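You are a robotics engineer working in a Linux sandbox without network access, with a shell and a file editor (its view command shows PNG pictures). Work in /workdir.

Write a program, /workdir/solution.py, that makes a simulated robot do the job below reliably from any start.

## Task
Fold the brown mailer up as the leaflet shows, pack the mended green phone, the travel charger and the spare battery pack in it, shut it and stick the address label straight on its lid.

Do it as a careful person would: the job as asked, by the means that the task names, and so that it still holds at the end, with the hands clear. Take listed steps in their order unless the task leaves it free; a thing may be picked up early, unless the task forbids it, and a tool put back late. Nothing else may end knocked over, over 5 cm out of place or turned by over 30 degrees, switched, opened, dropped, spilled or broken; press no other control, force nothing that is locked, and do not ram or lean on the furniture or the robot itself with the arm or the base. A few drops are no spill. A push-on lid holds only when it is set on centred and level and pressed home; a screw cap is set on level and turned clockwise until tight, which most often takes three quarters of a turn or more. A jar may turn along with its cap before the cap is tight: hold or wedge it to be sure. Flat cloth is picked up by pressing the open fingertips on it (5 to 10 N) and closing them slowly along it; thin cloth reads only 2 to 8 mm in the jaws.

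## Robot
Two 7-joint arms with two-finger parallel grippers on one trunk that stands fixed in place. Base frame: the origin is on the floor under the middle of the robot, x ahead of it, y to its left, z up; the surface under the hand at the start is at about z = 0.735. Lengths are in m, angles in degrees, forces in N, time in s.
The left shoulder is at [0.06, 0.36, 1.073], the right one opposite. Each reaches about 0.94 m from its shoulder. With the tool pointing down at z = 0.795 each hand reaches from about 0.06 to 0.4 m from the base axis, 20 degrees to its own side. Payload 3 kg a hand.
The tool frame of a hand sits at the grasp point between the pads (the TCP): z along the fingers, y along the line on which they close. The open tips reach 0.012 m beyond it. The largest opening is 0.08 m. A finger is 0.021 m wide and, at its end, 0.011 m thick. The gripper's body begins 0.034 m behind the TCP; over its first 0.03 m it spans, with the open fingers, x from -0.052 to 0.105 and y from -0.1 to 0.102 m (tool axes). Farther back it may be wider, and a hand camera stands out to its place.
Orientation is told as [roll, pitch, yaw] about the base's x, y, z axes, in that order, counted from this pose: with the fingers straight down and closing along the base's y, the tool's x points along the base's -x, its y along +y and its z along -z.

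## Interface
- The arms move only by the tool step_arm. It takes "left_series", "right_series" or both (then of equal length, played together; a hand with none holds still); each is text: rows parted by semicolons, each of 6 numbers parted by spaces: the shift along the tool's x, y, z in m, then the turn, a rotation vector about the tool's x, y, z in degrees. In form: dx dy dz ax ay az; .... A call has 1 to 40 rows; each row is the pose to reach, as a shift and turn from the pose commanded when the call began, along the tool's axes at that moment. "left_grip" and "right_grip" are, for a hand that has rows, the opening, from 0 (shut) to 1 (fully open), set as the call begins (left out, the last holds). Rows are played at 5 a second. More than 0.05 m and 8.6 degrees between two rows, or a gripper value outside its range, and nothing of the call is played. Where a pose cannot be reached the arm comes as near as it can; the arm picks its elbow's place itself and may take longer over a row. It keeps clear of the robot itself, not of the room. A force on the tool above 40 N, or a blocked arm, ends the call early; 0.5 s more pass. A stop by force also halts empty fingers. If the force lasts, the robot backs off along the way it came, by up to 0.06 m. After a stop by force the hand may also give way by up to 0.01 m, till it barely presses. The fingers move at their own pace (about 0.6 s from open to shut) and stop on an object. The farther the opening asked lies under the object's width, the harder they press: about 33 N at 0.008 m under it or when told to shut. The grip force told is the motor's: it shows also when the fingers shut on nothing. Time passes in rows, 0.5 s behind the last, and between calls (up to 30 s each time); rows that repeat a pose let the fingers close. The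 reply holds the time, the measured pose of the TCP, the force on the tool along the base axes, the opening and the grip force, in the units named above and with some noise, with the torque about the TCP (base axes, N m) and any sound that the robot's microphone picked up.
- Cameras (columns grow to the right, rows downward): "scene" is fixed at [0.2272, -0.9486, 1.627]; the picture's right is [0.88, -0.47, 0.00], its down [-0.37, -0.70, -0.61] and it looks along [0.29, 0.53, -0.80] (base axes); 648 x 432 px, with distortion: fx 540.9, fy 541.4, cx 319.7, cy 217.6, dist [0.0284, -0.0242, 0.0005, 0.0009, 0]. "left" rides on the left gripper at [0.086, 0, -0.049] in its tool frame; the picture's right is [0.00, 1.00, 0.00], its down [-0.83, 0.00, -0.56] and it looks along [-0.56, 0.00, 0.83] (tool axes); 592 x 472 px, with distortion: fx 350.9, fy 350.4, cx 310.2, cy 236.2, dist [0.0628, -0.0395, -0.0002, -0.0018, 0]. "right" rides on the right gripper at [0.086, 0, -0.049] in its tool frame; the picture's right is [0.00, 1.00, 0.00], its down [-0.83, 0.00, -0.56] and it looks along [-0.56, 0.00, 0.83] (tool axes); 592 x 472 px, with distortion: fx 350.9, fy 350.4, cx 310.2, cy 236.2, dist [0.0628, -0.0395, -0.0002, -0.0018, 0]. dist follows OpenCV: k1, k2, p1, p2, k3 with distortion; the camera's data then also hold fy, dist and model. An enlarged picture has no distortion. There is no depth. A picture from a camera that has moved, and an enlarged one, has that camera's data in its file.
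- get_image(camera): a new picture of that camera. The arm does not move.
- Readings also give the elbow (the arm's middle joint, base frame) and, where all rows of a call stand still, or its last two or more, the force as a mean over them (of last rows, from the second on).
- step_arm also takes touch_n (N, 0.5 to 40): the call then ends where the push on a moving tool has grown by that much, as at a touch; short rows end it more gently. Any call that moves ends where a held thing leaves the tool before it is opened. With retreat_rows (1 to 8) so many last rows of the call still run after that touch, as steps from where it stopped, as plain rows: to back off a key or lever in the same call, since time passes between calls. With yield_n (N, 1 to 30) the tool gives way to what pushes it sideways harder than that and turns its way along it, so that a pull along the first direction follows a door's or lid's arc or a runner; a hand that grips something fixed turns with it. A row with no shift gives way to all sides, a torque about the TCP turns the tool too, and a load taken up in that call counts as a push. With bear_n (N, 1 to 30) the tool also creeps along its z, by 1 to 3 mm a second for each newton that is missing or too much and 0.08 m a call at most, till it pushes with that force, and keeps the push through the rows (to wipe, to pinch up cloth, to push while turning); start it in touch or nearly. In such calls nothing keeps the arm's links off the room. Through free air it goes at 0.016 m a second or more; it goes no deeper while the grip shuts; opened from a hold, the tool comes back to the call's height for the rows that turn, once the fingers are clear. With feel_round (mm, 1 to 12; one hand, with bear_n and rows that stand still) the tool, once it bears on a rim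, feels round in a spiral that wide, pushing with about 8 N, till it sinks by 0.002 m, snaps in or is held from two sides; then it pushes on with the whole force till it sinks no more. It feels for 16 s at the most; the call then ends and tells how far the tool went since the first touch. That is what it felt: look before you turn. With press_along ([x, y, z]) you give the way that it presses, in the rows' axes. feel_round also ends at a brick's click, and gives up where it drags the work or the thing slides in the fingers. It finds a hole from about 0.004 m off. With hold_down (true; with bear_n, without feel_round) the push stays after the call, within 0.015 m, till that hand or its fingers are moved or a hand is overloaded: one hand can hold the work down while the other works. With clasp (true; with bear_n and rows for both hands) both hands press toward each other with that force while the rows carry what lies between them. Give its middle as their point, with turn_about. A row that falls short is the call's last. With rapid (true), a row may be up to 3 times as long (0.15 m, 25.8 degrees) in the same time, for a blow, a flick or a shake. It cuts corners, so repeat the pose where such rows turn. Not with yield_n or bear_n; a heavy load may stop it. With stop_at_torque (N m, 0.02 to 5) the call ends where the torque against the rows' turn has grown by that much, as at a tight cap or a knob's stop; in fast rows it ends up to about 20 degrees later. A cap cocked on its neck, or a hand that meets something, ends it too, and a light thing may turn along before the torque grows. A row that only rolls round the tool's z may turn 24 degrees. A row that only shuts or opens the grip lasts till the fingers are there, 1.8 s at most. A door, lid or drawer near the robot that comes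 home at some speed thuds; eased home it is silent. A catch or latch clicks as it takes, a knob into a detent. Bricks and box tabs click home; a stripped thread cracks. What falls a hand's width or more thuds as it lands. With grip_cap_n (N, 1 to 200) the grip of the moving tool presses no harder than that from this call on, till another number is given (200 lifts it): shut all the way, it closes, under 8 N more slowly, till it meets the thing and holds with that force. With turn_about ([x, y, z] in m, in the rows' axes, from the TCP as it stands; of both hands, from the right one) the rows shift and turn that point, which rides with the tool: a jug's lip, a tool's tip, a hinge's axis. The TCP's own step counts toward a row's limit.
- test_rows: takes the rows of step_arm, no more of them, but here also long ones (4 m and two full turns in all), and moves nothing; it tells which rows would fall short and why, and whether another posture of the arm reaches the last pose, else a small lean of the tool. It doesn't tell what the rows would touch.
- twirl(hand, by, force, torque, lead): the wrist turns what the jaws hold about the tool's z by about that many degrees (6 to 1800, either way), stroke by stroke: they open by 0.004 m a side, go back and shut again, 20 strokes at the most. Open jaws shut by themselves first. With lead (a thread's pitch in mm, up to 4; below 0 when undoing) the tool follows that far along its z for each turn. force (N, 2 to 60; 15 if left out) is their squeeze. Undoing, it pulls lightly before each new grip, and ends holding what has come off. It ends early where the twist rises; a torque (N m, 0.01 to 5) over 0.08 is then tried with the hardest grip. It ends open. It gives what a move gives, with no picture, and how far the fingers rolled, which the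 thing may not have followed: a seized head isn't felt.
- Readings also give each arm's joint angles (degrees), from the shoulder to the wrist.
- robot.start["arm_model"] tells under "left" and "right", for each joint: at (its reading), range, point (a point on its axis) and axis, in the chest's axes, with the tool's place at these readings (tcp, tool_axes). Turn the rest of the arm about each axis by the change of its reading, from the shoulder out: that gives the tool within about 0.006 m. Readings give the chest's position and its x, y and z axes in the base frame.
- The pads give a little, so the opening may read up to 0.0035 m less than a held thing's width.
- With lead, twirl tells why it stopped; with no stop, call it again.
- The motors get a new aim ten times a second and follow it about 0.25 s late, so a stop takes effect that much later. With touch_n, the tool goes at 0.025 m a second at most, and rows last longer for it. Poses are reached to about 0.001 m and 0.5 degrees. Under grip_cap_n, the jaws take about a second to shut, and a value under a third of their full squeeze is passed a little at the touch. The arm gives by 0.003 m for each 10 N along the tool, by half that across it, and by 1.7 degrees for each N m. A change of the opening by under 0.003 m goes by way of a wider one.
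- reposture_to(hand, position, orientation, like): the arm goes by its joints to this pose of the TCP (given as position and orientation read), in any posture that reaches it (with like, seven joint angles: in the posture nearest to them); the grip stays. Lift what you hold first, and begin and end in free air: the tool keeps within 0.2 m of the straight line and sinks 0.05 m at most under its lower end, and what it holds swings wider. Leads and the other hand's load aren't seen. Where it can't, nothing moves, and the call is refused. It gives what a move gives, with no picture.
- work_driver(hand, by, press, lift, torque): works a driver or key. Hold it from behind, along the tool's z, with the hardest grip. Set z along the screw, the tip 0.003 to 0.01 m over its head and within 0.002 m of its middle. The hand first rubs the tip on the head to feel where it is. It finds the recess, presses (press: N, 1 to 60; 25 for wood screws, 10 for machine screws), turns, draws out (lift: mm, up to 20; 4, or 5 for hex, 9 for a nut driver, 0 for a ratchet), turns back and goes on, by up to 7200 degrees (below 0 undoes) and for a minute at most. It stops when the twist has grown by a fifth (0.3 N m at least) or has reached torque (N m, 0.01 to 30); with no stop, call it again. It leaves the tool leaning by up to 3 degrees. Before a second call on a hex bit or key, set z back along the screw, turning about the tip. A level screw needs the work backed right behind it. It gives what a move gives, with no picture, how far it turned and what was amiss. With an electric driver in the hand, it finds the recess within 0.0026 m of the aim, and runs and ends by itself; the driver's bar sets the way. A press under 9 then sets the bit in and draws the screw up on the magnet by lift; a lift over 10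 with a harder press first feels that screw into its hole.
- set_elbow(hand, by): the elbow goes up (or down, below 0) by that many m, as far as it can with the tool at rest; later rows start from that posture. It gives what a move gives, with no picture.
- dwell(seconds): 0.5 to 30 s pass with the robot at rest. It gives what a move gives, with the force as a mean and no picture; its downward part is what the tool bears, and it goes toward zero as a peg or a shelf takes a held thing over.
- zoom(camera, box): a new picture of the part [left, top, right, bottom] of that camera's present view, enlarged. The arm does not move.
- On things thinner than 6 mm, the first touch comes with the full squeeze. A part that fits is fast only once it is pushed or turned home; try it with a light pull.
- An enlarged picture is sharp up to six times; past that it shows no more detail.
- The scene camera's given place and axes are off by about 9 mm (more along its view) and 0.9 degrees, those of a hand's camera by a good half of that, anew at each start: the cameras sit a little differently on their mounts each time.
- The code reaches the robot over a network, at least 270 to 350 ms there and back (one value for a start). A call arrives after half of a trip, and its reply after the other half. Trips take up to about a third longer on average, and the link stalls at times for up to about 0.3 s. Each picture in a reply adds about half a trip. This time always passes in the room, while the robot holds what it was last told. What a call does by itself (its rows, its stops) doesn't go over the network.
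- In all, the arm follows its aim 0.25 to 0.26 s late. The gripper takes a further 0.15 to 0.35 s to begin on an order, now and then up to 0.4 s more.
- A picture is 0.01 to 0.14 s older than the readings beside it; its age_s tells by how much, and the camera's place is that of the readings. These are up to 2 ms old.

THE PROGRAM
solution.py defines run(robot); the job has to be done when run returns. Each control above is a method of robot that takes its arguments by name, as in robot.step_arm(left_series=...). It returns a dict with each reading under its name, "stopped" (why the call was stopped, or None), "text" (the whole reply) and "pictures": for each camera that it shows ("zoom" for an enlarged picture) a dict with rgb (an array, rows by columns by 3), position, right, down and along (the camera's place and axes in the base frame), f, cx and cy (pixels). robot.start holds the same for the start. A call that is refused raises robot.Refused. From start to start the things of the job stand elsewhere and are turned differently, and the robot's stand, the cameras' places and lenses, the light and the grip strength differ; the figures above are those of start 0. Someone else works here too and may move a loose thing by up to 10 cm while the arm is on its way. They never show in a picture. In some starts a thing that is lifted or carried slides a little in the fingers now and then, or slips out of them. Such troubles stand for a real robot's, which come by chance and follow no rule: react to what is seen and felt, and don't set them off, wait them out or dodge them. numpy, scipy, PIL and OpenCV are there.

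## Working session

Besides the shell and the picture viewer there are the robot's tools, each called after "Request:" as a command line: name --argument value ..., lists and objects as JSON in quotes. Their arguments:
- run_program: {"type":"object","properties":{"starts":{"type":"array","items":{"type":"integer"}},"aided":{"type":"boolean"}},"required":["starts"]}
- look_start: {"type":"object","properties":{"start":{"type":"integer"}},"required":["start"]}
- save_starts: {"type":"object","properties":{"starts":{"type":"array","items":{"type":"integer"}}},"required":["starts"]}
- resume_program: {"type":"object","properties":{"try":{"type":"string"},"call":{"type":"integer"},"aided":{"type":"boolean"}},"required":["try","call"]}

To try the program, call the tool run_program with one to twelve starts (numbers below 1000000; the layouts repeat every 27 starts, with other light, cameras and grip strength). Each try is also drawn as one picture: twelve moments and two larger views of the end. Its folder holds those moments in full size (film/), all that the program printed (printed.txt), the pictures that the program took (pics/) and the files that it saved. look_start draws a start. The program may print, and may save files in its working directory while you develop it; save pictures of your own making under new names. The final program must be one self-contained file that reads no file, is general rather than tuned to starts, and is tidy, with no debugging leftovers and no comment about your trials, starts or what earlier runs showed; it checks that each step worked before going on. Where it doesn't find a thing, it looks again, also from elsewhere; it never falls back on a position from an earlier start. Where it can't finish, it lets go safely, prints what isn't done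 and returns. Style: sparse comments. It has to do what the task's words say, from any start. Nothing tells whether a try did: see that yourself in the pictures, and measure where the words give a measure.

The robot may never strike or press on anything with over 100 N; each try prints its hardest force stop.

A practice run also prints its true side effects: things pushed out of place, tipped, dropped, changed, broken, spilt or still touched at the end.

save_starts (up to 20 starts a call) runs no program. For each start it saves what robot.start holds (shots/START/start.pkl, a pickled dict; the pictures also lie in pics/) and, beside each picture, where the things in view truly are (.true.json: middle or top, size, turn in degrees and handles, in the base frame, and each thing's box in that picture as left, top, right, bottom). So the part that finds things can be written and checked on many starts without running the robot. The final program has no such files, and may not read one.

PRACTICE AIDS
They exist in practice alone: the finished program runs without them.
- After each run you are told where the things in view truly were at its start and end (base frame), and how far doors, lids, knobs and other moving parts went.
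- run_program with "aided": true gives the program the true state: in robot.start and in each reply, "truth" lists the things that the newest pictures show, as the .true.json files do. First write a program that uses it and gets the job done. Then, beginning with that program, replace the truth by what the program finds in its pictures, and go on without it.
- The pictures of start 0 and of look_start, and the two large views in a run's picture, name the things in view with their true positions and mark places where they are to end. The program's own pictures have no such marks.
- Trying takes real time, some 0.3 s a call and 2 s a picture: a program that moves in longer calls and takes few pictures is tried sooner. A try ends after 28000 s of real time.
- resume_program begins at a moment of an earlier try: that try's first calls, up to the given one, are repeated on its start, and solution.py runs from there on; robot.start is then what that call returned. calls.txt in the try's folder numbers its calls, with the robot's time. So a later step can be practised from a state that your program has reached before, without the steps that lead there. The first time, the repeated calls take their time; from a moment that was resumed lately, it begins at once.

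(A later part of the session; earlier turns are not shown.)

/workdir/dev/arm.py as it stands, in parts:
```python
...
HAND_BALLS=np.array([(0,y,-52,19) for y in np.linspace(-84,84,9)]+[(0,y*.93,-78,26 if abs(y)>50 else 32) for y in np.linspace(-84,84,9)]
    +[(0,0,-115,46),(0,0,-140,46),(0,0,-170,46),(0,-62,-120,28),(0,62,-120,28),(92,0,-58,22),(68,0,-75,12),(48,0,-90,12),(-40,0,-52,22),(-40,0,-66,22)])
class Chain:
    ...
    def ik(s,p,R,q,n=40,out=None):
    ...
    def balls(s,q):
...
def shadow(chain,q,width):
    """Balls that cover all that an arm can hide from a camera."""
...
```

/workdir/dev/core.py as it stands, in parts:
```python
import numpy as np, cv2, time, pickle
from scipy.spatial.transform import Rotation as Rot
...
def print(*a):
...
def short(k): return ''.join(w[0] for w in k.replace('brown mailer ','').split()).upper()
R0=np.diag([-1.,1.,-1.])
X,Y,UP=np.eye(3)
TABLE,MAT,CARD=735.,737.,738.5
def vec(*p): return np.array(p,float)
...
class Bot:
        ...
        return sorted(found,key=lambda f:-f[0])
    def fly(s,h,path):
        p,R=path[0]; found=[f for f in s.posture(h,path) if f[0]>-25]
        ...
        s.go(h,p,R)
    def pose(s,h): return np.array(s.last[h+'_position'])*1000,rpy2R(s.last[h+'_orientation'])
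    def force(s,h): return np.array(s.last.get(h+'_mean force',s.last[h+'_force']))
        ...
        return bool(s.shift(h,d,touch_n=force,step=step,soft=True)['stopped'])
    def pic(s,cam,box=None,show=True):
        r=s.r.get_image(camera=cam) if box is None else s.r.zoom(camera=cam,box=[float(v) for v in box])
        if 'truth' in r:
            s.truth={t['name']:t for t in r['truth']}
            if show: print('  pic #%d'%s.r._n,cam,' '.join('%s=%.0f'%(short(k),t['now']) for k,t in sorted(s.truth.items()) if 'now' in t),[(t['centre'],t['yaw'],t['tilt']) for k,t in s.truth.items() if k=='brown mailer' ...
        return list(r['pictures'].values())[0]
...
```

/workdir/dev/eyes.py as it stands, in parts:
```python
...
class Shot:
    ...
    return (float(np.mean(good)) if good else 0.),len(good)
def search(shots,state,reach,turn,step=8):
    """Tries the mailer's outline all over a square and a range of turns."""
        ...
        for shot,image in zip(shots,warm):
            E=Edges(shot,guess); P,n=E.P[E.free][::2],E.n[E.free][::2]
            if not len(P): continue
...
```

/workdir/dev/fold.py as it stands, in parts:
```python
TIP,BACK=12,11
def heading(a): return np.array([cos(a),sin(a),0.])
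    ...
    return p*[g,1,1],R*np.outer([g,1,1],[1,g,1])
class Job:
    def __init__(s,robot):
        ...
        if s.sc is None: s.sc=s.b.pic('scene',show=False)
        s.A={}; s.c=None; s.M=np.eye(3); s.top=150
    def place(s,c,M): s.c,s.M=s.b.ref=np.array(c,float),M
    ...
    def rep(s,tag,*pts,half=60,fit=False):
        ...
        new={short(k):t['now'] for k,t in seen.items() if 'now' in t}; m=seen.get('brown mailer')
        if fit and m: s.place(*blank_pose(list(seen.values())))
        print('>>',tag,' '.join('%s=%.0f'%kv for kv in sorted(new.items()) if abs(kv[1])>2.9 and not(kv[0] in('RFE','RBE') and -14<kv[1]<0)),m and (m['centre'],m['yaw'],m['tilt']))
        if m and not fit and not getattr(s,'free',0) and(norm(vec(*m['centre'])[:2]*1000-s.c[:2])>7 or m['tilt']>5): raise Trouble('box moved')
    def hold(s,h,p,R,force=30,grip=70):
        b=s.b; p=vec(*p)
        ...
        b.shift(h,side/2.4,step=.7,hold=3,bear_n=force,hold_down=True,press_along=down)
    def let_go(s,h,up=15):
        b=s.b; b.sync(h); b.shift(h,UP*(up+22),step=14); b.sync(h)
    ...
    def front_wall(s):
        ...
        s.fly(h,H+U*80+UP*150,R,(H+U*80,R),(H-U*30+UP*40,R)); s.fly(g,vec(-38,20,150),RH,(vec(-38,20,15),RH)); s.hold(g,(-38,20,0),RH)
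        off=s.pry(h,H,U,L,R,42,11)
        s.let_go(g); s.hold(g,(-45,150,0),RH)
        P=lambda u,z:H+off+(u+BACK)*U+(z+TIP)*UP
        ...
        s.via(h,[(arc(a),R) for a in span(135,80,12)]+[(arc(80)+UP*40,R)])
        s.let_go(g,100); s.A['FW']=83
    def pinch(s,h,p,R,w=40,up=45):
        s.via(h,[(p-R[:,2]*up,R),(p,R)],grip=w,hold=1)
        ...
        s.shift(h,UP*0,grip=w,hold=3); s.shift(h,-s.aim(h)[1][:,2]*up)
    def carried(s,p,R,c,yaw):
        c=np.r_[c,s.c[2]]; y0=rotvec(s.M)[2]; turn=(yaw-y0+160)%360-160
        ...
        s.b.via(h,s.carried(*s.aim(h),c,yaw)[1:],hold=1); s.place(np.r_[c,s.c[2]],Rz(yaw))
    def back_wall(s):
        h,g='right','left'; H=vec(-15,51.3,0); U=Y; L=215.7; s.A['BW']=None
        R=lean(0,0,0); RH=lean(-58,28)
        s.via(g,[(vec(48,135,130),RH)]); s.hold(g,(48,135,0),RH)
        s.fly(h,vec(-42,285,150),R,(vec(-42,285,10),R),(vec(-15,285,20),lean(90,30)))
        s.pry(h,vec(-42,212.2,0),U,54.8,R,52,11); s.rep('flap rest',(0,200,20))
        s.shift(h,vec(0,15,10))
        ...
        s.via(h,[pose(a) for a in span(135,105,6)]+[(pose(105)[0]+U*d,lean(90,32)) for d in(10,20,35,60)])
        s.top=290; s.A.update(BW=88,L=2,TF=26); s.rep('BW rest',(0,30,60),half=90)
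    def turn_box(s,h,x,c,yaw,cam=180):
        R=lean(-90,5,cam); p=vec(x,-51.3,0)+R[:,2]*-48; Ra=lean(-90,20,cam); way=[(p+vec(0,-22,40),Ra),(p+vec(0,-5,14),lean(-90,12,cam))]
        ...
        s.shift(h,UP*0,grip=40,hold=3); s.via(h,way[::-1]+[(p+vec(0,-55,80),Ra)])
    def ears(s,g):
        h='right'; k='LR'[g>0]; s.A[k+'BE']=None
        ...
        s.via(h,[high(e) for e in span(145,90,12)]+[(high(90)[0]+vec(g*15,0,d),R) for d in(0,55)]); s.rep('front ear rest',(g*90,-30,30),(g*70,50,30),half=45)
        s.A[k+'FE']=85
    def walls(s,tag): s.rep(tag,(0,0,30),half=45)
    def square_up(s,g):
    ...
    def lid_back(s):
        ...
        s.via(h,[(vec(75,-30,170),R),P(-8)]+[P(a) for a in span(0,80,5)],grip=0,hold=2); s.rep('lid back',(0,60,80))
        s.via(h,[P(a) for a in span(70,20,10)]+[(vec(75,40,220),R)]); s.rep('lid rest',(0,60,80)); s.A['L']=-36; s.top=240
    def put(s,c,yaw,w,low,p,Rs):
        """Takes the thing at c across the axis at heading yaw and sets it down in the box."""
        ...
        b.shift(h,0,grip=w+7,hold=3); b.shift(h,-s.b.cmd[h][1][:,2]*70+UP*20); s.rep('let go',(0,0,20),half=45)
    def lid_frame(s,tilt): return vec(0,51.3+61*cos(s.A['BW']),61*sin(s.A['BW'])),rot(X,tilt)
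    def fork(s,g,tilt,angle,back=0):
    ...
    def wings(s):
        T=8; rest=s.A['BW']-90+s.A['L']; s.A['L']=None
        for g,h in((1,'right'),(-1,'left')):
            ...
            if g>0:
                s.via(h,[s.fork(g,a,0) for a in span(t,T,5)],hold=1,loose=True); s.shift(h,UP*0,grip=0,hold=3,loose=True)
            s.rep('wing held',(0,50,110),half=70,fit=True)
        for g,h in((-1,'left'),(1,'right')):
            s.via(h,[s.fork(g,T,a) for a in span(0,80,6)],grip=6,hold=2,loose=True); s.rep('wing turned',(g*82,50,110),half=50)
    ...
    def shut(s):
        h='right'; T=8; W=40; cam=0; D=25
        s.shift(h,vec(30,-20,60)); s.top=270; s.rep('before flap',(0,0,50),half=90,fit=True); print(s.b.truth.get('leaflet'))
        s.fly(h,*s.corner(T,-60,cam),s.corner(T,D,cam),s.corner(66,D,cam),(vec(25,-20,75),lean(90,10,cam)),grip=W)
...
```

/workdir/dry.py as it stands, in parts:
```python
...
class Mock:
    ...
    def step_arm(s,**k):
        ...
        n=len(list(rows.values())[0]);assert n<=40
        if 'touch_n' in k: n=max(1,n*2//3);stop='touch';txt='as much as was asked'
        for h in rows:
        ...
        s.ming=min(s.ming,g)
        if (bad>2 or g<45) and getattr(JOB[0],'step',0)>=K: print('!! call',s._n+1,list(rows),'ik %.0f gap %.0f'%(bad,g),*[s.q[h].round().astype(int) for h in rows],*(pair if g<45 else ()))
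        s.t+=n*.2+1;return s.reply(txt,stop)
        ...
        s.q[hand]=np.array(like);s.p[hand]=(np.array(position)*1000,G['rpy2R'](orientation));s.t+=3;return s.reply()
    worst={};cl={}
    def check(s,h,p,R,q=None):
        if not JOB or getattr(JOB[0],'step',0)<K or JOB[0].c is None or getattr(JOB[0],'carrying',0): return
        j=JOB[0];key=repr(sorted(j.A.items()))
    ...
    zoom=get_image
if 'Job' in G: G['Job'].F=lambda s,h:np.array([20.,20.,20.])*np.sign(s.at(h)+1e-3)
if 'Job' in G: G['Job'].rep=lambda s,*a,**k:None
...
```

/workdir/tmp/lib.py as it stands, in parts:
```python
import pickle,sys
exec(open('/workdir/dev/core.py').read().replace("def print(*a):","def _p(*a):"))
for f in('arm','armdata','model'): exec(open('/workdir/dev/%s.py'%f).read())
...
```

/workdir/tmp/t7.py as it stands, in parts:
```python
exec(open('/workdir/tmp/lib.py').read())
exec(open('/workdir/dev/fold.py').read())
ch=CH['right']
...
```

```bash
cd /workdir; cat > dev/plan.py <<'E'
def turn_of(a): return (a+180)%360-180
def phasor(a): return np.exp(1j*np.radians(a))
WEIGHT,SPREAD=45j,128
PUSHES=[(g*p.real+1j*p.imag,g*n.real+1j*n.imag) for g in(-1,1) for p,n in((25-111.7j,1j),(75-111.7j,1j),(15+266.2j,-1j),(42+266.2j,-1j),(219.3+30j,-1),(219.3-30j,-1),
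    (195+47j,-1j),(195-47j,1j),(77.2+232j,-1),(136.8+78j,-1),(136.8-78j,-1),(133.6+172j,-1))]
HULL=np.array([g*p.real+1j*p.imag for g in(-1,1) for p in(30-112j,105-112j,137-95j,178-70j,220-46j,222+0j,220+46j,178+90j,150+135j,134+187j,100+230j,70+263j,22+266j)])
def pushed(point,normal,far):
    """The shift and the turn of the flat blank, in its own frame, when a point of its edge is pushed that far."""
    lever=((point-WEIGHT).conjugate()*normal).imag; pole=WEIGHT+1j*normal*SPREAD**2/lever
    turn=np.exp(1j*np.sign(lever)*far/abs(point-pole))
    return pole*(1-turn),turn
def plan_push(start,goal,blank_room,finger_room):
    """The first of the few pushes that take the blank to the goal; poses are complex (place, turn)."""
    far=np.arange(0,221,10.); point,normal=[np.array(v)[:,None] for v in zip(*PUSHES)]
    shift,turn=pushed(point,normal,far); finger=shift+turn*(point-normal*14); finger[:,0]-=normal[:,0]*10
    place,turned,cost,first=np.array([start[0]]),np.array([start[1]]),np.zeros(1),None; best=(np.inf,None)
    for depth in range(5):
        c,e=place[:,None,None],turned[:,None,None]; C,E=c+e*shift,e*turn
        tight=np.maximum(0,-blank_room(C,E)); tight=np.maximum.accumulate(np.maximum(0,tight-tight[...,:1]),axis=2)
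        blocked=np.maximum.accumulate(finger_room(c+e*finger)<0,axis=2)|(far==0)
        total=(cost[:,None,None]+1+far/500+tight/4+blocked*1e3).ravel(); C,E=C.ravel(),E.ravel()
        miss=np.hypot(abs(C-goal[0])/14,np.degrees(np.angle(E/goal[1]))/8)
        index=np.arange(len(total)); first=index if first is None else first[index//shift.size]
        done=total+np.maximum(miss-.5,0)*1.2; k=done.argmin()
        if done[k]<best[0]: best=done[k],first[k]
        if best[0]<depth+2.2: break
        rank=np.argsort(total+abs(C+E*WEIGHT-goal[0]-goal[1]*WEIGHT)/90+abs(np.angle(E/goal[1]))*1.6)[:3000]
        cells=np.c_[C.real/18,C.imag/18,np.angle(E)*7][rank].round()
        keep=rank[np.sort(np.unique(cells,axis=0,return_index=True)[1])[:120]]
        place,turned,cost,first=C[keep],E[keep],total[keep],first[keep]
    if best[0]>500: raise Trouble('no room to push the mailer')
    i,j=divmod(best[1],len(far)); print('   plan %.1f'%best[0],PUSHES[i],far[j])
    return *PUSHES[i],far[j]
E
cat > dev/job.py <<'E'
CAMERA=vec(86,0,-49)
POSE=dict(x=20,y=20,yaw=8)
MOUNT={('right',i):v for i,v in enumerate((.5,.5,.5,5,5,10))}
SHOULDER=60-360j
def view(P,a,off,far):
    """The pose that has the camera look at P from heading a, off degrees from the vertical."""
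    R=lean(a+180,26-off,a); return P+far*(heading(a)*sin(off)+UP*cos(off))-R@CAMERA,R
def flat(p): return complex(p[0],p[1])
class Watch(Fold):
    def __init__(s,robot):
        super().__init__(robot); s.box={}; s.items={}; s.mat=None; s.label=None; s.b.room=s.room
    def room(s,balls):
        """How far the balls of an arm stay from the leaflet, the label feeder and the mailer."""
        P,r=balls[:,:3],balls[:,3]; high=P[:,2]-TABLE
        if s.mat is None: return (high-r).min()
        leaflet=np.maximum((s.mat[0]+225-P[:,0])*cos(25)+high*sin(25),high-275)
        feeder=np.maximum(s.mat[1]+255-P[:,1],high-85)
        box=np.maximum(np.linalg.norm((P-s.c)[:,:2],axis=1)-150,high-s.top+75)
        return (np.min([leaflet,feeder,box,high-25],axis=0)-r).min()
    def snap(s,camera='right'):
        b=s.b; b.r.dwell(seconds=.5)
        return Shot(camera,b.pic(camera),np.vstack([shadow(b.chain[h],b.joints(h),b.width(h)) for h in HANDS]))
    def look(s,P,headings,off,far):
        b=s.b; s.rise('right'); options=[]
        for more in(0,12,24):
            for a in headings:
                pose=view(P,a,off+more,far); options.append((b.posture('right',[pose])[0][0],pose))
                if options[-1][0]>3: b.fly('right',[pose]); return s.snap()
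        b.fly('right',[max(options,key=lambda o:o[0])[1]]); return s.snap()
    def believe(s,box): s.box=box; s.place(vec(box['x'],box['y'],CARD),Rz(box['yaw']))
    def survey(s):
        """Finds the flat blank, and by it the true mounting of the camera."""
        for x,y in((580,-400),(560,-500),(600,-300),(500,-400),(660,-400)):
            shots=[s.look(vec(x,y,MAT),(180,-135),15,480)]
            box=refine(shots,search(shots,dict(x=x-20,y=y-10,yaw=0),190,178,10),POSE)
            print('first',support(shots,box))
            if support(shots,box)[0]<.45: continue
            s.believe(box); middle=s.c+s.M@vec(0,60,0)
            shots+=[s.look(middle,*v) for v in(((180,-150),30,380),((180,-150),10,260),((105,135),15,400),((-80,-110),15,400))]
            box=refine(shots,box,POSE|MOUNT,(8,6,4,2,1,1))
            print('cal',[support([shot],box) for shot in shots])
            if min(support([shot],box)[0] for shot in shots)>.65: break
        else: raise Trouble('the mailer is not to be seen')
        s.believe(box); card=s.c+grid((0,60,0),(70,150),10)@s.M.T
        box['card']=np.median(np.vstack([rgb[seen] for rgb,seen in(shot.top_view(card,box) for shot in shots)]),axis=0)
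        s.mat=find_mat(shots,box); s.tell('survey')
    def measure(s,shots,unknown):
        """Fits the mailer to the pictures; unknown gives the range of each hinge that may have moved."""
        skip=family(*unknown); loose=POSE|{k:3 for k in PANELS if k in s.box}
        for wide in(False,True):
            box=refine(shots,search(shots,s.box,120,40,8,skip) if wide else s.box,POSE,(10,6,4,2),skip); waiting=list(unknown)
            for name,(lo,hi) in unknown.items():
                waiting.remove(name); box[name]=scan(shots,box,name,span(lo,hi,3),family(*waiting))
            box=refine(shots,box,loose|{k:5 for k in unknown},(3,2,1,1)); share,count=support(shots,box)
            print('   support %.2f'%share,count)
            if share>.62 and count>35: s.believe(box); return True
        return False
    def inspect(s,**unknown):
        """Looks at the mailer from above, and from more sides if that doesn't do."""
        yaw=s.box['yaw']; low=s.box.get('BW',0)<30; middle=s.c+s.M@(vec(0,55,0) if low else vec(0,5,40)); shots=[]; s.keep(unknown)
        sides=[180,-135,135] if low else sorted((-45,-75,-105,-135,180,150,120),key=lambda a:abs(turn_of(a-yaw+90))+abs(turn_of(a+135))*.7)
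        for k,far in enumerate((400 if low else 340,440,500)):
            shots=shots[-1:]+[s.look(middle,sides[k:]+sides[:k],18,far)]
            if s.measure(shots,unknown) or(k and s.measure(shots[-1:],unknown)): return s.tell('inspect',shots[-1])
            if s.tell('BAD',shots[-1]): return
        raise Trouble('the mailer is not to be seen')
    def on_bench(s,x,y):
        x,y=vec(x,y)-s.mat
        return -235<x<(330 if y<-200 else 220) and -700<y<255
    def seen(s,shot,kind,P,half=260):
        found=[f[1:] for f in spot(shot,s.box,kind,(P[0],P[1],TABLE+SIZES[kind][2]),(half,half)) if s.on_bench(*f[1:3])]
        return vec(*found[0]) if found else None
    def find(s,kind):
        """Looks closely at a thing where it was last seen, else searches the bench for it."""
        for x,y in((0,-370),(0,-100),(-110,-470),(130,-330),(60,-500),(0,100),(0,-300)):
            for close in range(2):
                if s.items.get(kind) is None: break
                P=np.r_[s.items[kind][:2],TABLE]; out=np.angle(flat(P)-SHOULDER,True)
                s.items[kind]=s.seen(s.look(P,(out-90,out-130,out+180,out+120),4,max(250,s.top+20)),kind,P,170)
                if s.items[kind] is not None and norm((s.items[kind]-P)[:2])<45: s.tell_item(kind); return s.items[kind]
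            P=np.r_[s.mat+(x,y),TABLE]; s.items[kind]=s.seen(s.look(P,(180,-120),12,430),kind,P)
        raise Trouble('the %s is not to be seen'%kind)
    def find_things(s):
        P=np.r_[s.mat+(10,-370),TABLE]; shot=s.look(P,(180,-120),12,430)
        s.items={kind:s.seen(shot,kind,P) for kind in('battery','charger','phone')}
        for kind,pose in list(s.items.items()):
            if pose is None: s.find(kind)
    def find_label(s):
        for x,y,far in((-60,325,280),(-20,325,380),(-110,300,380),(40,350,380)):
            P=np.r_[s.mat+(x,y),LABEL]; found=spot(s.look(P,(215,240,180),20,far),s.box,'label',P,(170,110))
            if found:
                s.label=vec(*found[0][1:3],LABEL),(found[0][3]+180)%180-90; s.tell_item('label'); return
        raise Trouble('the label is not to be seen')
class Job(Watch):
    def achieve(s,what,act,done,tries=3):
        """Repeats a step, which ends with a look, till it has worked."""
        print('>> STEP',what,'at time',s.b.last['time'])
        for attempt in range(tries):
            try: act()
            except Trouble as why:
                print('>> TROUBLE',why); s.retreat(); s.inspect(**s.unsure)
            if done(): s.unsure={}; return
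            print('>> AGAIN',what)
        raise Trouble(what)
    def check(s): s.inspect(**s.unsure)
    def retreat(s):
        b=s.b; s.braced=None
        for h in('right','left'):
            b.sync(h)
            if s.at(h)[2]<s.top-5:
                b.shift(h,0,grip=min(80,b.width(h)+14),hold=3,soft=True,grip_cap_n=200)
                b.shift(h,-b.cmd[h][1][:,2]*50,step=12,soft=True,loose=True); b.shift(h,UP*(s.top-s.at(h)[2]),soft=True,loose=True)
        s.park_left()
    def park_left(s):
        if s.braced is not None: s.let_go('left',30); s.braced=None
        s.rise('left')
        if s.b.pose('left')[0][1]<200: s.b.fly('left',[(vec(430,250,1030),R0)])
    def surface(s,p,reach):
        """The highest ground within reach of a point."""
        if s.box.get('BW',0)<30 and s.blank_gap(p)<reach: return CARD+1.5
        return MAT if (np.abs(p[:2]-s.mat)<vec(220,240)+reach).all() else TABLE
    def blank_gap(s,p):
        x,y,_=s.M.T@(np.r_[p[:2],0]-s.c)
        return -max(cv2.pointPolygonTest(np.float32(panel[3]),(x,y),True) for panel in PANELS.values())
    def finger_gap(s,kind,p,R,w):
        """How far the open fingers stay from the other things."""
        tips=np.array([p+R@vec(x,g*(w/2+y),TIP) for g in(-1,1) for x in(-11,0,11) for y in(0,12)])*[1,1,0]; gaps=[30]
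        for other,pose in s.items.items():
            if other!=kind and pose is not None:
                half=vec(SIZES[other][0],SIZES[other][1]+34*(other=='charger'),99)/2
                gaps.append(box_dist((tips-np.r_[pose[:2],0])@Rz(pose[2]),-half,half).min())
        return min(gaps)
    def carry_thing(s,kind,path,w,bare):
        """Takes a thing at the second pose of the path, and lets go of it at the last."""
        h='right'; b=s.b; p,R=path[1]; s.rise(h); b.fly(h,path)
        b.go(h,p+UP*85,grip=min(80,w+20)); now=s.seen(s.snap(),kind,p,110)
        if now is None or norm((now-s.items[kind])[:2])>7: print('   hover',now,s.items[kind]); raise Trouble('it has moved')
        b.go(h,p+UP*30,hold=1); b.sync(h)
        if b.go(h,p,touch_n=9,step=8)['stopped']: raise Trouble('a finger met something')
        b.shift(h,0,grip=0,hold=5,grip_cap_n=200)
        if abs(b.width(h)-w)>5: raise Trouble('missed')
        s.holding=kind
        for part in([(p+UP*12,R)],path[2:-1]):
            b.via(h,part,step=22,ang=6,hold=2,soft=True)
            if b.width(h)<w-8: s.holding=None; s.items[kind][:2]=b.pose(h)[0][:2]; raise Trouble('slipped')
            if b.last['stopped']: raise Trouble(b.last['stopped'])
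        p=path[-1][0]; b.sync(h); b.go(h,np.r_[p[:2],b.cmd[h][0][2]],hold=1)
        b.go(h,p,step=4,hold=2,soft=True,touch_n=7 if bare else 20)
        b.shift(h,0,grip=w+(16 if bare else 7),hold=3,soft=True); s.holding=None; b.shift(h,-b.cmd[h][1][:,2]*70+UP*20,loose=True)
    def in_the_way(s,kind):
        p=s.items[kind]; r=np.hypot(*SIZES[kind][:2])/2; R=lean(0,0,p[2]+90)
        return (p[1]+r>s.clear_line() or s.blank_gap(p)<r+20 or abs(flat(p)-SHOULDER)>765
                or s.finger_gap(kind,np.r_[p[:2],TABLE],R,SIZES[kind][0]+20)<4)
    def clear_line(s): return min(s.station('left side')[0][1],s.station('right side')[0][1])-290
    def free_place(s,kind):
        r=np.hypot(*SIZES[kind][:2])/2; others=[flat(p) for k,p in s.items.items() if k!=kind]
        def room(p):
            x,y=p[:2]-s.mat; far=abs(flat(p)-SHOULDER)
            return min(s.clear_line()-p[1]-r,x+232-r,y+640-r,max(110-x,y+540)-r,745-far,s.blank_gap(p)-r-45,*(abs(flat(p)-o)-112 for o in others))
        places=grid(np.r_[s.mat+(-20,-470),TABLE],(160,140),20).reshape(-1,3)
        return max(places,key=lambda p:min(room(p),12)-abs(flat(p)-flat(s.mat)+480j)/60)
    def set_aside(s,kind):
        *c,yaw=s.find(kind); c=vec(*c,0); goal=s.free_place(kind); options=[]; b=s.b
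        for w,axis in((SIZES[kind][0],yaw),(SIZES[kind][1],yaw+90))[:1+(kind=='battery')]:
            for cam in(axis+90,axis-90):
                for t in(0,)if abs(flat(c)-SHOULDER)<750 else(0,15,30):
                    R=lean(cam,t*np.sign((SHOULDER-flat(c)).conjugate().__mul__(phasor(cam)).real),cam)
                    low=s.surface(c,36)+3+drop(R); p=c+UP*low; end=goal*[1,1,0]+UP*(low-6)
                    for turn in(0,turn_of(180-cam)):
                        way=[(p+(end-p)*k*[1,1,0]+UP*42,Rz(turn*k)@R) for k in np.linspace(0,1,7)]
                        path=[(p+UP*(s.top-10),R),(p,R)]+way+[(end,way[-1][1])]
                        options.append((min(b.posture('right',path)[0][0],10)+3*min(s.finger_gap(kind,p,R,w+20),8)-t/10-abs(turn)/60-w/10,path,w,turn))
        _,path,w,turn=max(options,key=lambda o:o[0])
        s.carry_thing(kind,path,w,True); s.items[kind]=vec(*goal[:2],yaw+turn)
    def clear_bench(s):
        for attempt in range(9):
            kinds=[k for k in s.items if s.in_the_way(k)]
            if not kinds: return
            kind=max(kinds,key=lambda k:s.finger_gap(k,np.r_[s.items[k][:2],TABLE],lean(0,0,s.items[k][2]+90),SIZES[k][0]+20))
            try: s.set_aside(kind)
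            except Trouble as why: print('>> TROUBLE',why); s.retreat(); s.find(kind)
    def station(s,name):
        """Where the mailer has to stand for a step, so that both arms reach it, clear of the leaflet and the feeder."""
        x,y=s.mat
        if name=='front':
            y=min(y+45,-245); return vec(min(np.clip(x-110,420,570),115+np.sqrt(805**2-(365-y)**2)),y),185
        if name=='back':
            x=min(x-42,635); return vec(x,np.clip(y+90,-275+max(0,x-560)*.45,-235)),np.interp(x,[500,630],[172,152])
        if name=='left side': return vec(np.clip(x+30,495,545),min(y-55,-360)),78
        if name=='right side': return vec(np.clip(x+45,510,600),-395),-80
        return vec(max(510,x-150),-340),-85
    def stands_at(s,name,slack=1):
        c,yaw=s.station(name); return np.hypot(norm(c-s.c[:2])/18,turn_of(yaw-s.box['yaw'])/10)<slack
    def push_blank(s):
        h='right'; b=s.b; mat=flat(s.mat); feeder=flat(s.label[0]+heading(s.label[1])*43); things=[(flat(p),np.hypot(*SIZES[k][:2])/2) for k,p in s.items.items()]
        def gap_to(P,c,x,y): return np.maximum(abs((P-c).real)-x,abs((P-c).imag)-y)
        def blank_room(C,E):
            P=C[...,None]+E[...,None]*HULL
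            free=np.min([gap_to(P,mat+330,105,200)-15,gap_to(P,feeder,64,62)-18]+[abs(P-c)-r-18 for c,r in things],axis=0).min(-1)
            return np.minimum(free,(C+E*WEIGHT-mat).real+185)
        def finger_room(P):
            far=abs(P-SHOULDER)
            return np.min([far-340,765-far,gap_to(P,mat+330,105,290)-55,np.maximum(gap_to(P,feeder,190,185),gap_to(P,feeder,185,125))]+[abs(P-c)-r-22 for c,r in things],axis=0)
        goal,yaw=s.station('front'); c,e=flat(s.c),phasor(s.box['yaw'])
        point,normal,far=plan_push((c,e),(flat(goal),phasor(yaw)),blank_room,finger_room)
        shift,turn=pushed(point,normal,np.r_[0,span(0,far,5)]); edge=c+e*(shift+turn*point); normal=e*turn*normal; edge[0]-=normal[0]*9
        options=[]
        for cam in(180,-135,135,-90):
            n=normal/phasor(cam); P=edge-normal*(10.5*abs(n.real)+11*abs(n.imag)-1); R=lean(0,0,cam)
            way=[vec(p.real,p.imag,0) for p in P]; path=[(way[0]+UP*(CARD+s.top),R)]+[(p+UP*750,R) for p in way[::4]+way[-1:]]
            hand=np.vstack([np.c_[p+HAND_BALLS[:,:3]@R.T,HAND_BALLS[:,3]] for p,R in path[1:]])
            clear=np.minimum(gap_to(hand[:,:2]@[1,1j],feeder,64,62),gap_to(hand[:,:2]@[1,1j],mat+345,105,200))-hand[:,3]
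            options.append((min(b.posture(h,path)[0][0],10)+min(clear.min(),25),way,path))
        _,way,path=max(options,key=lambda o:o[0]); s.rise(h); b.fly(h,path)
        ground=lambda ps:MAT if (np.abs(np.array(ps)[:,:2]-s.mat)<vec(240,260)).all(1).any() else TABLE
        b.go(h,way[0]+UP*(MAT+TIP+14),grip=0,hold=2); b.sync(h)
        if b.go(h,way[0]+UP*(ground(way[:9])+TIP+1.2+s.rise_by),touch_n=5,step=3,hold=1)['stopped']: raise Trouble('a finger met something')
        for k in range(1,len(way),8):
            z=ground(way[k-1:k+8])+TIP+1.2+s.rise_by; s.level(h,z-CARD,.5); z=b.cmd[h][0][2]
            if b.via(h,[(p+UP*z,path[0][1]) for p in way[k:k+8]],hold=1,soft=True)['stopped']: break
        back=-normal[-1]*4; b.shift(h,vec(back.real,back.imag,4),soft=True); b.shift(h,UP*40); b.sync(h)
        print('   expect',c+e*shift[-1],np.angle(e*turn[-1],True))
    def align(s):
        for attempt in range(14):
            if s.stands_at('front'): return
            try: s.push_blank()
            except Trouble as why: print('>> TROUBLE',why); s.retreat()
            s.inspect()
        if not s.stands_at('front',2): raise Trouble('the mailer would not slide')
    def bring(s,name):
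        for attempt in range(4):
            if s.stands_at(name,.8): return
            s.park_left(); s.turn_box(*s.station(name)); s.inspect()
        if not s.stands_at(name,2): raise Trouble('the mailer would not follow')
    def brace(s,g):
        """The left hand holds the box down on the side away from the work."""
        p,R,grip=(vec(168,0,0),lean(0,30,180),60) if g<0 else(vec(-91,-41,63),lean(198,34,198),0)
        if s.braced is not None and norm(s.T(p,R)[0]-s.braced)<5: return s.bear('left')
        if s.braced is not None: s.let_go('left',30)
        s.braced=None; s.fly('left',vec(168,0,120) if g<0 else vec(-120,-50,130),R,(p+UP*20,R)); s.hold('left',p,R,grip=grip)
        s.inspect(); s.braced=s.T(p,R)[0]
    def raise_front(s):
        if s.box.get('FW',0)<25: s.align()
        s.unsure=dict(FW=(0,110)); s.front_wall(); s.park_left(); s.check()
    def raise_back(s):
        s.bring('back'); s.unsure=dict(BW=(0,110),L=(-20,30),TF=(-5,60)); s.back_wall(); s.park_left(); s.check()
    def fold_ears(s,g):
        k='LR'[g>0]; s.bring('right side' if g>0 else 'left side'); s.brace(g)
        s.unsure={k+'BE':(-15,120),k+'FE':(-15,120)}; s.ears(g); s.check()
    def raise_side(s,g):
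        k='LR'[g>0]; s.brace(g); s.clicked=False
        s.unsure={k+'OW':(0,100),k+'WT':(0,100),k+'IW':(0,100)}; s.side(g); s.lock(g); s.clicked=True; s.box.update({k+'OW':90,k+'WT':87,k+'IW':93}); s.unsure={}; s.check()
    def open_lid(s):
        s.brace(1); s.unsure=dict(L=(-70,10)); s.lid_back(); s.park_left(); s.check()
    def pack(s,kind):
        s.bring('packing'); *c,yaw=s.find(kind); c=vec(*c,0); w=SIZES[kind][0]; options=[]
        low,p,R=dict(battery=(6,vec(27,0,31),lean(0,0,-90)),charger=(7,vec(-23,0,31),lean(0,0,-90)),phone=(2,vec(0,4,44),lean(-90,15,0)))[kind]
        p,R=s.T(p,R); c[2]=s.surface(c,36)+TIP+low; up,over=[np.r_[v[:2],CARD+170] for v in(c,p)]
        for cam in(90,-90):
            Rc=lean(0,0,yaw+cam); d=turn_of(rotvec(R@Rc.T)[2])
            for turn in(d,d-360*np.sign(d)):
                way=[(up+(over-up)*k,Rz(turn*k)@Rc) for k in np.linspace(0,1,int(abs(turn)/40)+3)]
                path=[(up+UP*(s.top-170),Rc),(c,Rc)]+way+[(over,R),(p+UP*22,R),(p,R)]
                if abs(turn)<290: options.append((s.b.posture('right',path)[0][0]-abs(turn)/60,path))
        s.carry_thing(kind,max(options,key=lambda o:o[0])[1],w,False); s.items[kind]=np.r_[p[:2],0]; s.check()
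    def packed(s,kind):
        shot=s.look(s.c+UP*20,[s.box['yaw']-a for a in(90,60,120)],10,300)
        rgb,seen=shot.top_view(s.c+grid((0,0,38 if kind=='phone' else 20),(82,46),1)@s.M.T,s.box)
        area=max([cv2.contourArea(c) for c in outlines(coloured(kind,rgb,s.box)&seen,9,5)],default=0)
        print('   packed',kind,area); s.tell_item(kind)
        return area>.3*np.prod(SIZES[kind][:2])
    def close_lid(s):
        s.bring('packing'); s.unsure=dict(L=(-60,105)); s.wings(); s.shut(); s.top=150; s.park_left()
        s.box.update(L=95,TF=88,LLW=92,RLW=92); s.check()
    def stick_label(s):
        s.bring_shut(); s.find_label(); s.inspect(); s.rise('right'); s.b.go('right',vec(560,-560,1000))
        s.take_label(*s.label); s.lay_label(); s.park_left(); s.inspect()
    def bring_shut(s): pass
    def steps(s):
        def prepare(): s.park_left(); s.survey(); s.find_label(); s.find_things(); s.clear_bench(); s.inspect()
        angle=lambda k:s.box.get(k,0)
        yield 'finding the things',prepare,lambda:len(s.items)==3
        yield 'raising the front wall',s.raise_front,lambda:angle('FW')>74
        yield 'raising the back wall',s.raise_back,lambda:angle('BW')>76
        for g,k,name in((-1,'L','left'),(1,'R','right')):
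            yield 'folding the %s ears in'%name,lambda:s.fold_ears(g),lambda:min(angle(k+'FE'),angle(k+'BE'))>62
            yield 'locking the %s wall'%name,lambda:s.raise_side(g),lambda:s.clicked
        yield 'bending the lid back',s.open_lid,lambda:angle('L')<-24
        for kind in('battery','charger','phone'): yield 'packing the '+kind,lambda:s.pack(kind),lambda:s.packed(kind)
        yield 'shutting the lid',s.close_lid,lambda:angle('BW')+angle('L')>172
        yield 'sticking the label on',s.stick_label,lambda:True
E
python3 - <<'E'
s=open('/workdir/dev/fold.py').read()
s=s.replace("class Job:","class Fold:")
s=s.replace("s.A={}; s.c=None; s.M=np.eye(3); s.top=150","s.A={}; s.place(vec(560,-400,CARD),np.eye(3)); s.top=150; s.braced=s.holding=None; s.unsure={}; s.rise_by=0; s.clicked=False")
s=s.replace("TIP,BACK=12,11","TIP,BACK,LABEL=12,11,810.3")
s=s.replace("""        if fit and m: s.place(*blank_pose(list(seen.values())))
""","")
s=s.replace("""        if m and not fit and not getattr(s,'free',0) and(norm(vec(*m['centre'])[:2]*1000-s.c[:2])>7 or m['tilt']>5): raise Trouble('box moved')
""","        return seen\n")
s=s.replace("    def let_go(s,h,up=15):","""    def bear(s,h): s.b.sync(h); s.b.shift(h,0,hold=4,bear_n=30,hold_down=True,press_along=[float(v) for v in -s.b.cmd[h][1].T@UP])
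    def let_go(s,h,up=15):""")
# front wall: skip the prying when it is already up
s=s.replace("        off=s.pry(h,H,U,L,R,42,11)\n","        off=s.pry(h,H,U,L,R,42,11) if s.box.get('FW',0)<14 else U*0\n")
s=s.replace("        s.let_go(g,100); s.A['FW']=83","        s.let_go(g,100); s.A['FW']=83; s.box['FW']=83")
s=s.replace("s.via(g,[(vec(48,135,130),RH)]); s.hold(g,(48,135,0),RH)\n        s.fly(h,vec(-42,285,150),R,(vec(-42,285,10),R),(vec(-15,285,20),lean(90,30)))",
 "s.fly(h,vec(-42,285,150),R,(vec(-42,285,10),R),(vec(-15,285,20),lean(90,30)))\n        s.fly(g,vec(48,135,130),RH,(vec(48,135,20),RH),(vec(170,0,20),lean(-25,28))); s.hold(g,(48,135,0),RH); s.braced=s.b.pose(g)[0]")
s=s.replace("s.top=290; s.A.update(BW=88,L=2,TF=26);","s.top=290; s.A.update(BW=88,L=2,TF=26); s.box.update(BW=88,L=2,TF=26);")
s=s.replace("        s.A[k+'FE']=85\n","        s.A[k+'FE']=85; s.box.update({k+'FE':85,k+'BE':85})\n")
s=s.replace("s.A['L']=-36; s.top=240","s.A['L']=-36; s.box['L']=-36; s.top=240")
a=s.index("    def carried(s"); b=s.index("    def back_wall")
s=s[:a]+s[b:]
a=s.index("    def turn_box"); b=s.index("    def ears")
s=s[:a]+'''    def turn_box(s,c,yaw):
        """Slides the mailer to another place by its front wall."""
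        h='right'; b=s.b; c=np.r_[c,CARD]; now=s.box['yaw']; d=turn_of(yaw-now); options=[]; wall=s.box['FW']
        under=s.box.get('BW',0)>30
        for x,cam,turn in itertools.product((-32,32),(0,180),(d,d-360*np.sign(d))[:1+(abs(d)>120)]):
            R=lean(-90,5,cam); p=vec(x,-51.3-48*cos(wall),47.8); steps=np.linspace(0,1,int(max(abs(turn)/4,norm(c-s.c)/12))+2)
            way=[(p+vec(0,-y*under,z),lean(-90,5+t*under,cam)) for y,z,t in((45,70,15),(22,40,15),(5,14,7),(0,0,0))]
            slide=[(s.c+(c-s.c)*k+Rz(now+turn*k)@p,Rz(now+turn*k)@R) for k in steps]
            path=[s.T(way[0][0]+UP*(s.top-118),way[0][1]),s.T(*way[0])]+slide[::6]+[(c+Rz(yaw)@(way[0][0]+UP*z),Rz(yaw)@way[0][1]) for z in(0,s.top-118)]
            options.append((b.posture(h,path)[0][0]-abs(turn)/60+3*(x*cos(cam)>0),way,slide,path))
        _,way,slide,path=max(options,key=lambda o:o[0]); s.rise(h); b.fly(h,path); s.go(h,*way[0],grip=40); s.via(h,way[1:],step=14,hold=1)
        b.shift(h,0,grip=0,hold=4)
        if not .5<b.width(h)<14: raise Trouble('nothing between the fingers')
        s.carrying=1; b.via(h,slide[1:],hold=1,loose=True); s.believe({**s.box,'x':c[0],'y':c[1],'yaw':yaw}); s.carrying=0
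        b.shift(h,0,grip=40,hold=3); s.via(h,way[-2::-1],step=20)
'''+s[b:]
a=s.index("    def pinch("); b=s.index("    def back_wall")
s=s[:a]+s[b:]
a=s.index("    def put("); b=s.index("    def lid_frame")
s=s[:a]+s[b:]
s=s.replace("return vec(0,51.3+61*cos(s.A['BW']),61*sin(s.A['BW'])),rot(X,tilt)","return vec(0,51.3+61*cos(s.box['BW']),61*sin(s.box['BW'])),rot(X,tilt)")
s=s.replace("rest=s.A['BW']-90+s.A['L']","rest=s.box['BW']-90+s.box['L']")
s=s.replace("s.shift(h,UP*0,grip=0,hold=3,loose=True)\n            s.rep('wing held',(0,50,110),half=70,fit=True)","s.shift(h,UP*0,grip=0,hold=3,loose=True)\n                s.box['L']=T+90-s.box['BW']; s.keep({}); shot=s.snap(); s.tell('held %s'%s.measure([shot],{}),shot)\n            s.rep('wing held',(0,50,110),half=70)")
s=s.replace("s.rep('before flap',(0,0,50),half=90,fit=True); print(s.b.truth.get('leaflet'))","s.box.update(LLW=92,RLW=92); s.inspect(RLW=(0,120))")
open('/workdir/dev/fold.py','w').write(s)
s=open('/workdir/dev/eyes.py').read()
s=s.replace("def search(shots,state,reach,turn,step=8):","def search(shots,state,reach,turn,step,skip=()):").replace("E=Edges(shot,guess); P,n","E=Edges(shot,guess,skip); P,n")
open('/workdir/dev/eyes.py','w').write(s)
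s=open('/workdir/dev/core.py').read()
s=s.replace("import numpy as np, cv2, time, pickle","import numpy as np, cv2, time, pickle, itertools")
a=s.index("    def fly(s,h,path):"); b=s.index("    def pose(s,h)")
s=s[:a]+'''    def swing(s,h,p,R,q):
        try: s.last=s.r.reposture_to(hand=h,position=[float(v)/1000 for v in p],orientation=[float(v) for v in R2rpy(R)],like=[float(v) for v in q])
        except s.r.Refused as e: print('   refused',q,e); return False
        s.cmd[h]=(np.array(p,float),R); s.stale.discard(h); s.log(h,s.cmd[h]); print('   q',q,s.joints(h))
        if s.last['stopped']: s.sync(h); raise Trouble(s.last['stopped'])
        return True
    def fly(s,h,path):
        """Goes to the first pose of the path in the best posture for it; over the top where the direct way is tight."""
        p,R=path[0]; ch=s.chain[h]; found=[q for score,q in s.posture(h,path) if score>-25][:3]
        if not found: raise Trouble('out of reach')
        for q in found:
            room=[s.room(ch.balls(v)) for v in np.linspace(s.joints(h),q,12)]
            if min(room)>min(25,room[0]-3,room[-1]-3) and s.swing(h,p,R,q): return
            print('   detour',np.array(room))
            def above(p): return vec(*(p[:2]+np.clip(vec(480,-300 if h=='right' else 50)-p[:2],-90,90)),max(p[2],1100))
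            s.go(h,above(s.cmd[h][0]),soft=True)
            if s.swing(h,above(p),R,ch.ik(above(p),R,q)[0]):
                if not s.swing(h,p,R,q): s.go(h,p,R)
                return
        s.go(h,p,R)
'''+s[b:]
s=s.replace("def pic(s,cam,box=None,show=True):","def pic(s,cam,box=None,show=False):")
s=s.replace("            s.truth={t['name']:t for t in r['truth']}\n","            s.truth={t['name']:t for t in r['truth']}; s.pic_n=s.r._n\n")
open('/workdir/dev/core.py','w').write(s)
E
cat > dev/debug.py <<'E'
NAMES=dict(phone='mended green phone',charger='travel charger',battery='spare battery pack',label='address label')
LOOKS=[]; CHEAT=True
_snap=Watch.snap
def snap(s,camera='right'):
    shot=_snap(s,camera); b=s.b; shot.truth=dict(b.truth); shot.n=b.r._n
    LOOKS.append(dict(n=b.r._n,cam=camera,q={h:b.joints(h) for h in HANDS},w={h:float(b.width(h)) for h in HANDS},truth=dict(b.truth),box=dict(s.box),unknown=getattr(s,'_unknown',None),mat=s.mat))
    s._shot=shot; return shot
def keep(s,unknown): s._unknown=unknown
def tell(s,tag,shot=None):
    b=s.b; T=dict((shot or s._shot).truth); s._unknown=None
    if not T and 'truth' not in b.r.start:
        print('>> SEE',tag,s.c[:2],'%.1f'%s.box['yaw'],' '.join('%s=%.0f'%(k,v) for k,v in s.box.items() if k in PANELS)); save(s); return
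    if s.box.get('FW') is not None or 'brown mailer' not in T: T.update(s.rep('',(0,0,20),half=90))
    if s.box.get('BW',0)>30: T.update(s.rep('',(0,50,130),half=50))
    LOOKS[-1]['truth']=T; A={short(k):t['now'] for k,t in T.items() if 'now' in t}; bad=tag=='BAD'
    if 'brown mailer' in T:
        c,M=blank_pose(list(T.values())); yaw=rotvec(M)[2]; d=(s.c-c)[:2]
        if tag=='survey': s.bias=d; print('mat',s.mat,'bias',d,np.array([s.box['right',i] for i in range(6)]),s.box['card']*255)
        d=d-s.bias; e=turn_of(s.box['yaw']-yaw); wrong=[k for k in A if abs(s.box.get(k,0)-A[k])>(5 if k in('FW','BW','L') else 14)]
        bad=bad or norm(d)>3 or abs(e)>2 or bool(set(wrong)&set(LOOKS[-1]['unknown'] or()))
        print('>> SEE' +' WRONG'*bad,tag,'#%d'%s._shot.n,s.c[:2],'%.1f'%s.box['yaw'],'err',d,'%.1f'%e,' '.join('%s=%.0f/%.0f'%(k,s.box.get(k,0),A[k]) for k in sorted(A) if k in wrong or k in(LOOKS[-1]['unknown'] or()) or k in('FW','BW','L') and k in s.box))
        if bad and CHEAT: s.believe({**s.box,**{k:v for k,v in A.items() if k in s.box or abs(v)>14},'x':c[0]+s.bias[0],'y':c[1]+s.bias[1],'yaw':yaw})
    save(s); return tag=='BAD' and CHEAT and 'brown mailer' in T
def tell_item(s,kind):
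    t=s._shot.truth.get(NAMES[kind]); p=np.r_[s.label[0][:2],s.label[1]] if kind=='label' else s.items[kind]
    print('   item',kind,p,t and (t['centre'],t['yaw'],t['tilt']))
def save(s): pickle.dump(LOOKS,open('looks.pkl','wb'))
Watch.snap,Watch.keep,Watch.tell,Watch.tell_item=snap,keep,tell,tell_item
_rep=Fold.rep
Fold.rep=lambda s,tag,*a,**k:_rep(s,tag,*a,**k) if 'truth' in s.b.r.start and(REP or tag=='') else {}
REP=True
def dump(s):
    keep=('box','items','mat','label','top','braced','clicked','bias','rise_by')
    print('STATE',repr({k:getattr(s,k,None) for k in keep}).replace('\n','').replace('np.float64','').replace('np.float32','').replace('array(','np.array(').replace(', dtype=float32',''))
def drive(robot,upto=99,state=None,first=0,extra=None):
    s=Job(robot)
    if state: s.__dict__.update(state); s.believe(s.box)
    for i,step in enumerate(s.steps()):
        if i<first: continue
        if i>=upto: break
        s.step=i
        with np.printoptions(precision=4): dump(s)
        s.achieve(*step)
        if extra: extra(s,i)
    print('>> END at time',s.b.last['time'],'cpu',time.process_time())
    return s
E
cat > mk.sh <<'E'
#!/bin/bash
# mk.sh eNN [dry-start]
cd /workdir; cat dev/core.py dev/arm.py dev/armdata.py dev/model.py dev/eyes.py dev/plan.py dev/fold.py dev/job.py dev/debug.py dev/$1.py > solution.py
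if [ -n "$2" ]; then OMP_NUM_THREADS=1 python3 dry.py $2; fi
E
echo 'def run(robot): drive(robot)' > dev/e26.py
python3 - <<'E'
s=open('/workdir/dry.py').read()
a=s.index("if 'Job' in G: G['Job'].F=")
s=s[:a]+'''MATS={0:(638,-360),1:(586,-310),2:(586,-310),3:(638,-310),4:(538,-410),5:(538,-360),6:(688,-310),7:(538,-310),8:(586,-360),9:(638,-310),10:(486,-310),11:(586,-310),12:(538,-360),13:(688,-310),14:(638,-310),15:(586,-360),16:(586,-360),17:(586,-360),18:(586,-360),19:(638,-360)}
J=G['Job'];T=pickle.load(open('/workdir/tmp/all.pkl','rb'))[S];vec=G['vec'];V=os.environ.get('V')
G['print']=lambda *a:(str(a[0]).startswith(('>> T','>> A','   detour')) or V and str(a[0]).startswith(('>>','   plan'))) and print(m._n,*a)
J.F=lambda s,h:np.array([20.,20.,20.])*np.sign(s.at(h)+1e-3);J.rep=lambda s,*a,**k:{};J.tell=J.tell_item=lambda *a:None;J.snap=lambda *a:None;G['dump']=lambda s:None
G['Bot'].heard=lambda s,w:True;G['Bot'].log=lambda *a:None
class W(float):
    def __sub__(a,b): return 0.
    def __lt__(a,b): return b==14
G['Bot'].width=lambda s,h:W(max(2,s.last[h+'_gripper_width']*1000))
JOB=[];_i=J.__init__
def init(s,r): _i(s,r);JOB.append(s)
J.__init__=init
def survey(s):
    t=T['brown mailer'];s.believe(dict(x=t['centre'][0]*1000,y=t['centre'][1]*1000,yaw=t['yaw']));s.mat=vec(*(eval(os.environ['MAT']) if 'MAT' in os.environ else MATS[S]));s.look(s.c,(180,),15,400)
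def find_things(s): s.items={k:vec(*np.array(T[n]['centre'][:2])*1000,T[n]['yaw']) for k,n in G['NAMES'].items() if k!='label'}
def find_label(s):
    P=np.r_[s.mat+(-60,325),810];s.look(P,(215,240,180),20,280);s.label=vec(T['label feeder']['centre'][0]*1000-43+s.mat[0]-MATS[S][0],s.mat[1]+325,810.3),0
J.survey,J.find_things,J.find_label=survey,find_things,find_label;J.measure=lambda *a:True;J.seen=lambda s,shot,kind,*a:s.items[kind];J.packed=lambda s,k:(s.look(s.c+20*G['UP'],[s.box['yaw']-a for a in(90,60,120)],10,300),1)
_plan=G['plan_push'];_push=J.push_blank;LAST=[]
G['plan_push']=lambda *a:(LAST.append(_plan(*a)),LAST[-1])[1]
def push(s):
    _push(s);G['SPREAD']=115;sh,tu=G['pushed'](*LAST[-1]);G['SPREAD']=128;e=G['phasor'](s.box['yaw']);c=G['flat'](s.c)+e*sh;s.believe(dict(x=c.real,y=c.imag,yaw=np.angle(e*tu,True)))
J.push_blank=push
_ct=J.carry_thing;MOVED=[]
J.carry_thing=lambda s,k,path,*a:(MOVED.append((k,path[-1][0][:2].round())),_ct(s,k,path,*a))
m=Mock();t0=G['time'].time()
try: G['run'](m)
except G['Trouble'] as e: print('FAILED',e)
seen={}
for k,v in m.worst.items(): seen.setdefault(k[1:],[]).append('#%d:%.0f'%(k[0],v[0]))
if os.environ.get('N'): [print('  near',*k,*v) for k,v in seen.items()]
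pickle.dump(m.low,open('low%d.pkl'%S,'wb'))
print(S,'dry gap %.0f'%m.ming,m._n,'calls',round(m.t),'s cpu %.0f'%(G['time'].time()-t0),'pushes',len(LAST),*[(k[0],*map(int,p)) for k,p in MOVED[:-3]],'room',{k:int(v) for k,v in m.rooms.items() if v<15})
'''
s=s.replace("if 'touch_n' in k: n=","if k.get('touch_n',9)<4: n=")
s=s.replace("    worst={};cl={}\n    def check(s,h,p,R,q=None):\n","""    worst={};cl={};low=[];rooms={}
    def check(s,h,p,R,q=None):
        j=JOB[0]
        if q is not None and j.mat is not None:
            B=s.ch[h].balls(q);P,r=B[:,:3],B[:,3];hi=P[:,2]-735
            s.low+=[(j.step,*b) for b in np.vstack([B,np.r_[p,14]]) if b[2]-b[3]<762]
            d=np.maximum(np.maximum((j.mat[0]+228-P[:,0])*.906+hi*.423,hi-270),np.abs(P[:,1]-j.mat[1])-200)-r;k=(j.step,h[0],'leaf');s.rooms[k]=min(s.rooms.get(k,99),d.min())
            if j.label:
                d=G['box_dist'](P-j.label[0],(-17,-59,-75),(103,59,0))-r;k=(j.step,h[0],'feed');s.rooms[k]=min(s.rooms.get(k,99),d.min())
        if not os.environ.get('N'): return
""")
s=s.replace("print('!! call',s._n+1,","print('!! step',JOB[0].step,'call',s._n+1,").replace("g<45","g<25")
open('/workdir/dry.py','w').write(s)
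E
V=1 ./mk.sh e26 6 2>&1 | tail -40
```

```text
1 >> STEP finding the things at time 0.0
44 >> STEP raising the front wall at time 99.8
44    plan 2.6 ((-136.8-78j), (1+0j)) 80.0
54    plan 1.4 ((-15+266.2j), -1j) 200.0
95 >> STEP raising the back wall at time 221.4
137 >> STEP folding the left ears in at time 326.6
137    detour [115.3  88.3  63.6  40.6  23.3  12.1   7.4   9.2  17.5  32.3  53.   79.4]
147    detour [ 79.6  32.7  -1.1 -19.4 -33.3 -39.2 -31.8 -23.2   0.3  37.1  80.8 115.2]
171 >> STEP locking the left wall at time 419.80000000000007
204 >> STEP folding the right ears in at time 504.00000000000006
207    detour [115.2  86.5  50.1  18.6  -1.8 -10.2 -17.2 -13.   -1.5  12.5  40.   79.5]
!! step 5 call 231 ['right'] ik 0 gap 22 [-44  39  39 127  57   2 -93] 26 17
240 >> STEP locking the right wall at time 606.4
270 >> STEP bending the lid back at time 679.0
278 >> STEP packing the battery at time 700.6
286    detour [ 79.6  62.7  48.7  24.8   5.6  -1.4   2.8  14.5  36.9  69.8 112.9 165.3]
305 >> STEP packing the charger at time 765.7999999999998
321 >> STEP packing the phone at time 805.7999999999998
338 >> STEP shutting the lid at time 847.3999999999999
368    detour [ 67.2  44.6  15.3 -12.2 -21.4 -17.1  -6.4  10.5  33.6  62.5  96.7 135.2]
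387 >> STEP sticking the label on at time 969.1999999999992
390    detour [240.  201.8 159.  113.7  70.4  32.1   1.4 -19.8 -30.3 -29.5 -17.9   3.7]
418    detour [133.4  98.6  63.8  32.9  10.   -1.3   1.9  21.2  56.9 107.9 171.2 240. ]
423 >> END at time 1063.7999999999995 cpu 78.850144101
6 dry gap 22 423 calls 1064 s cpu 78 pushes 2 ('p', 588, -860) ('c', 688, -760) ('b', 508, -780) room {}
```

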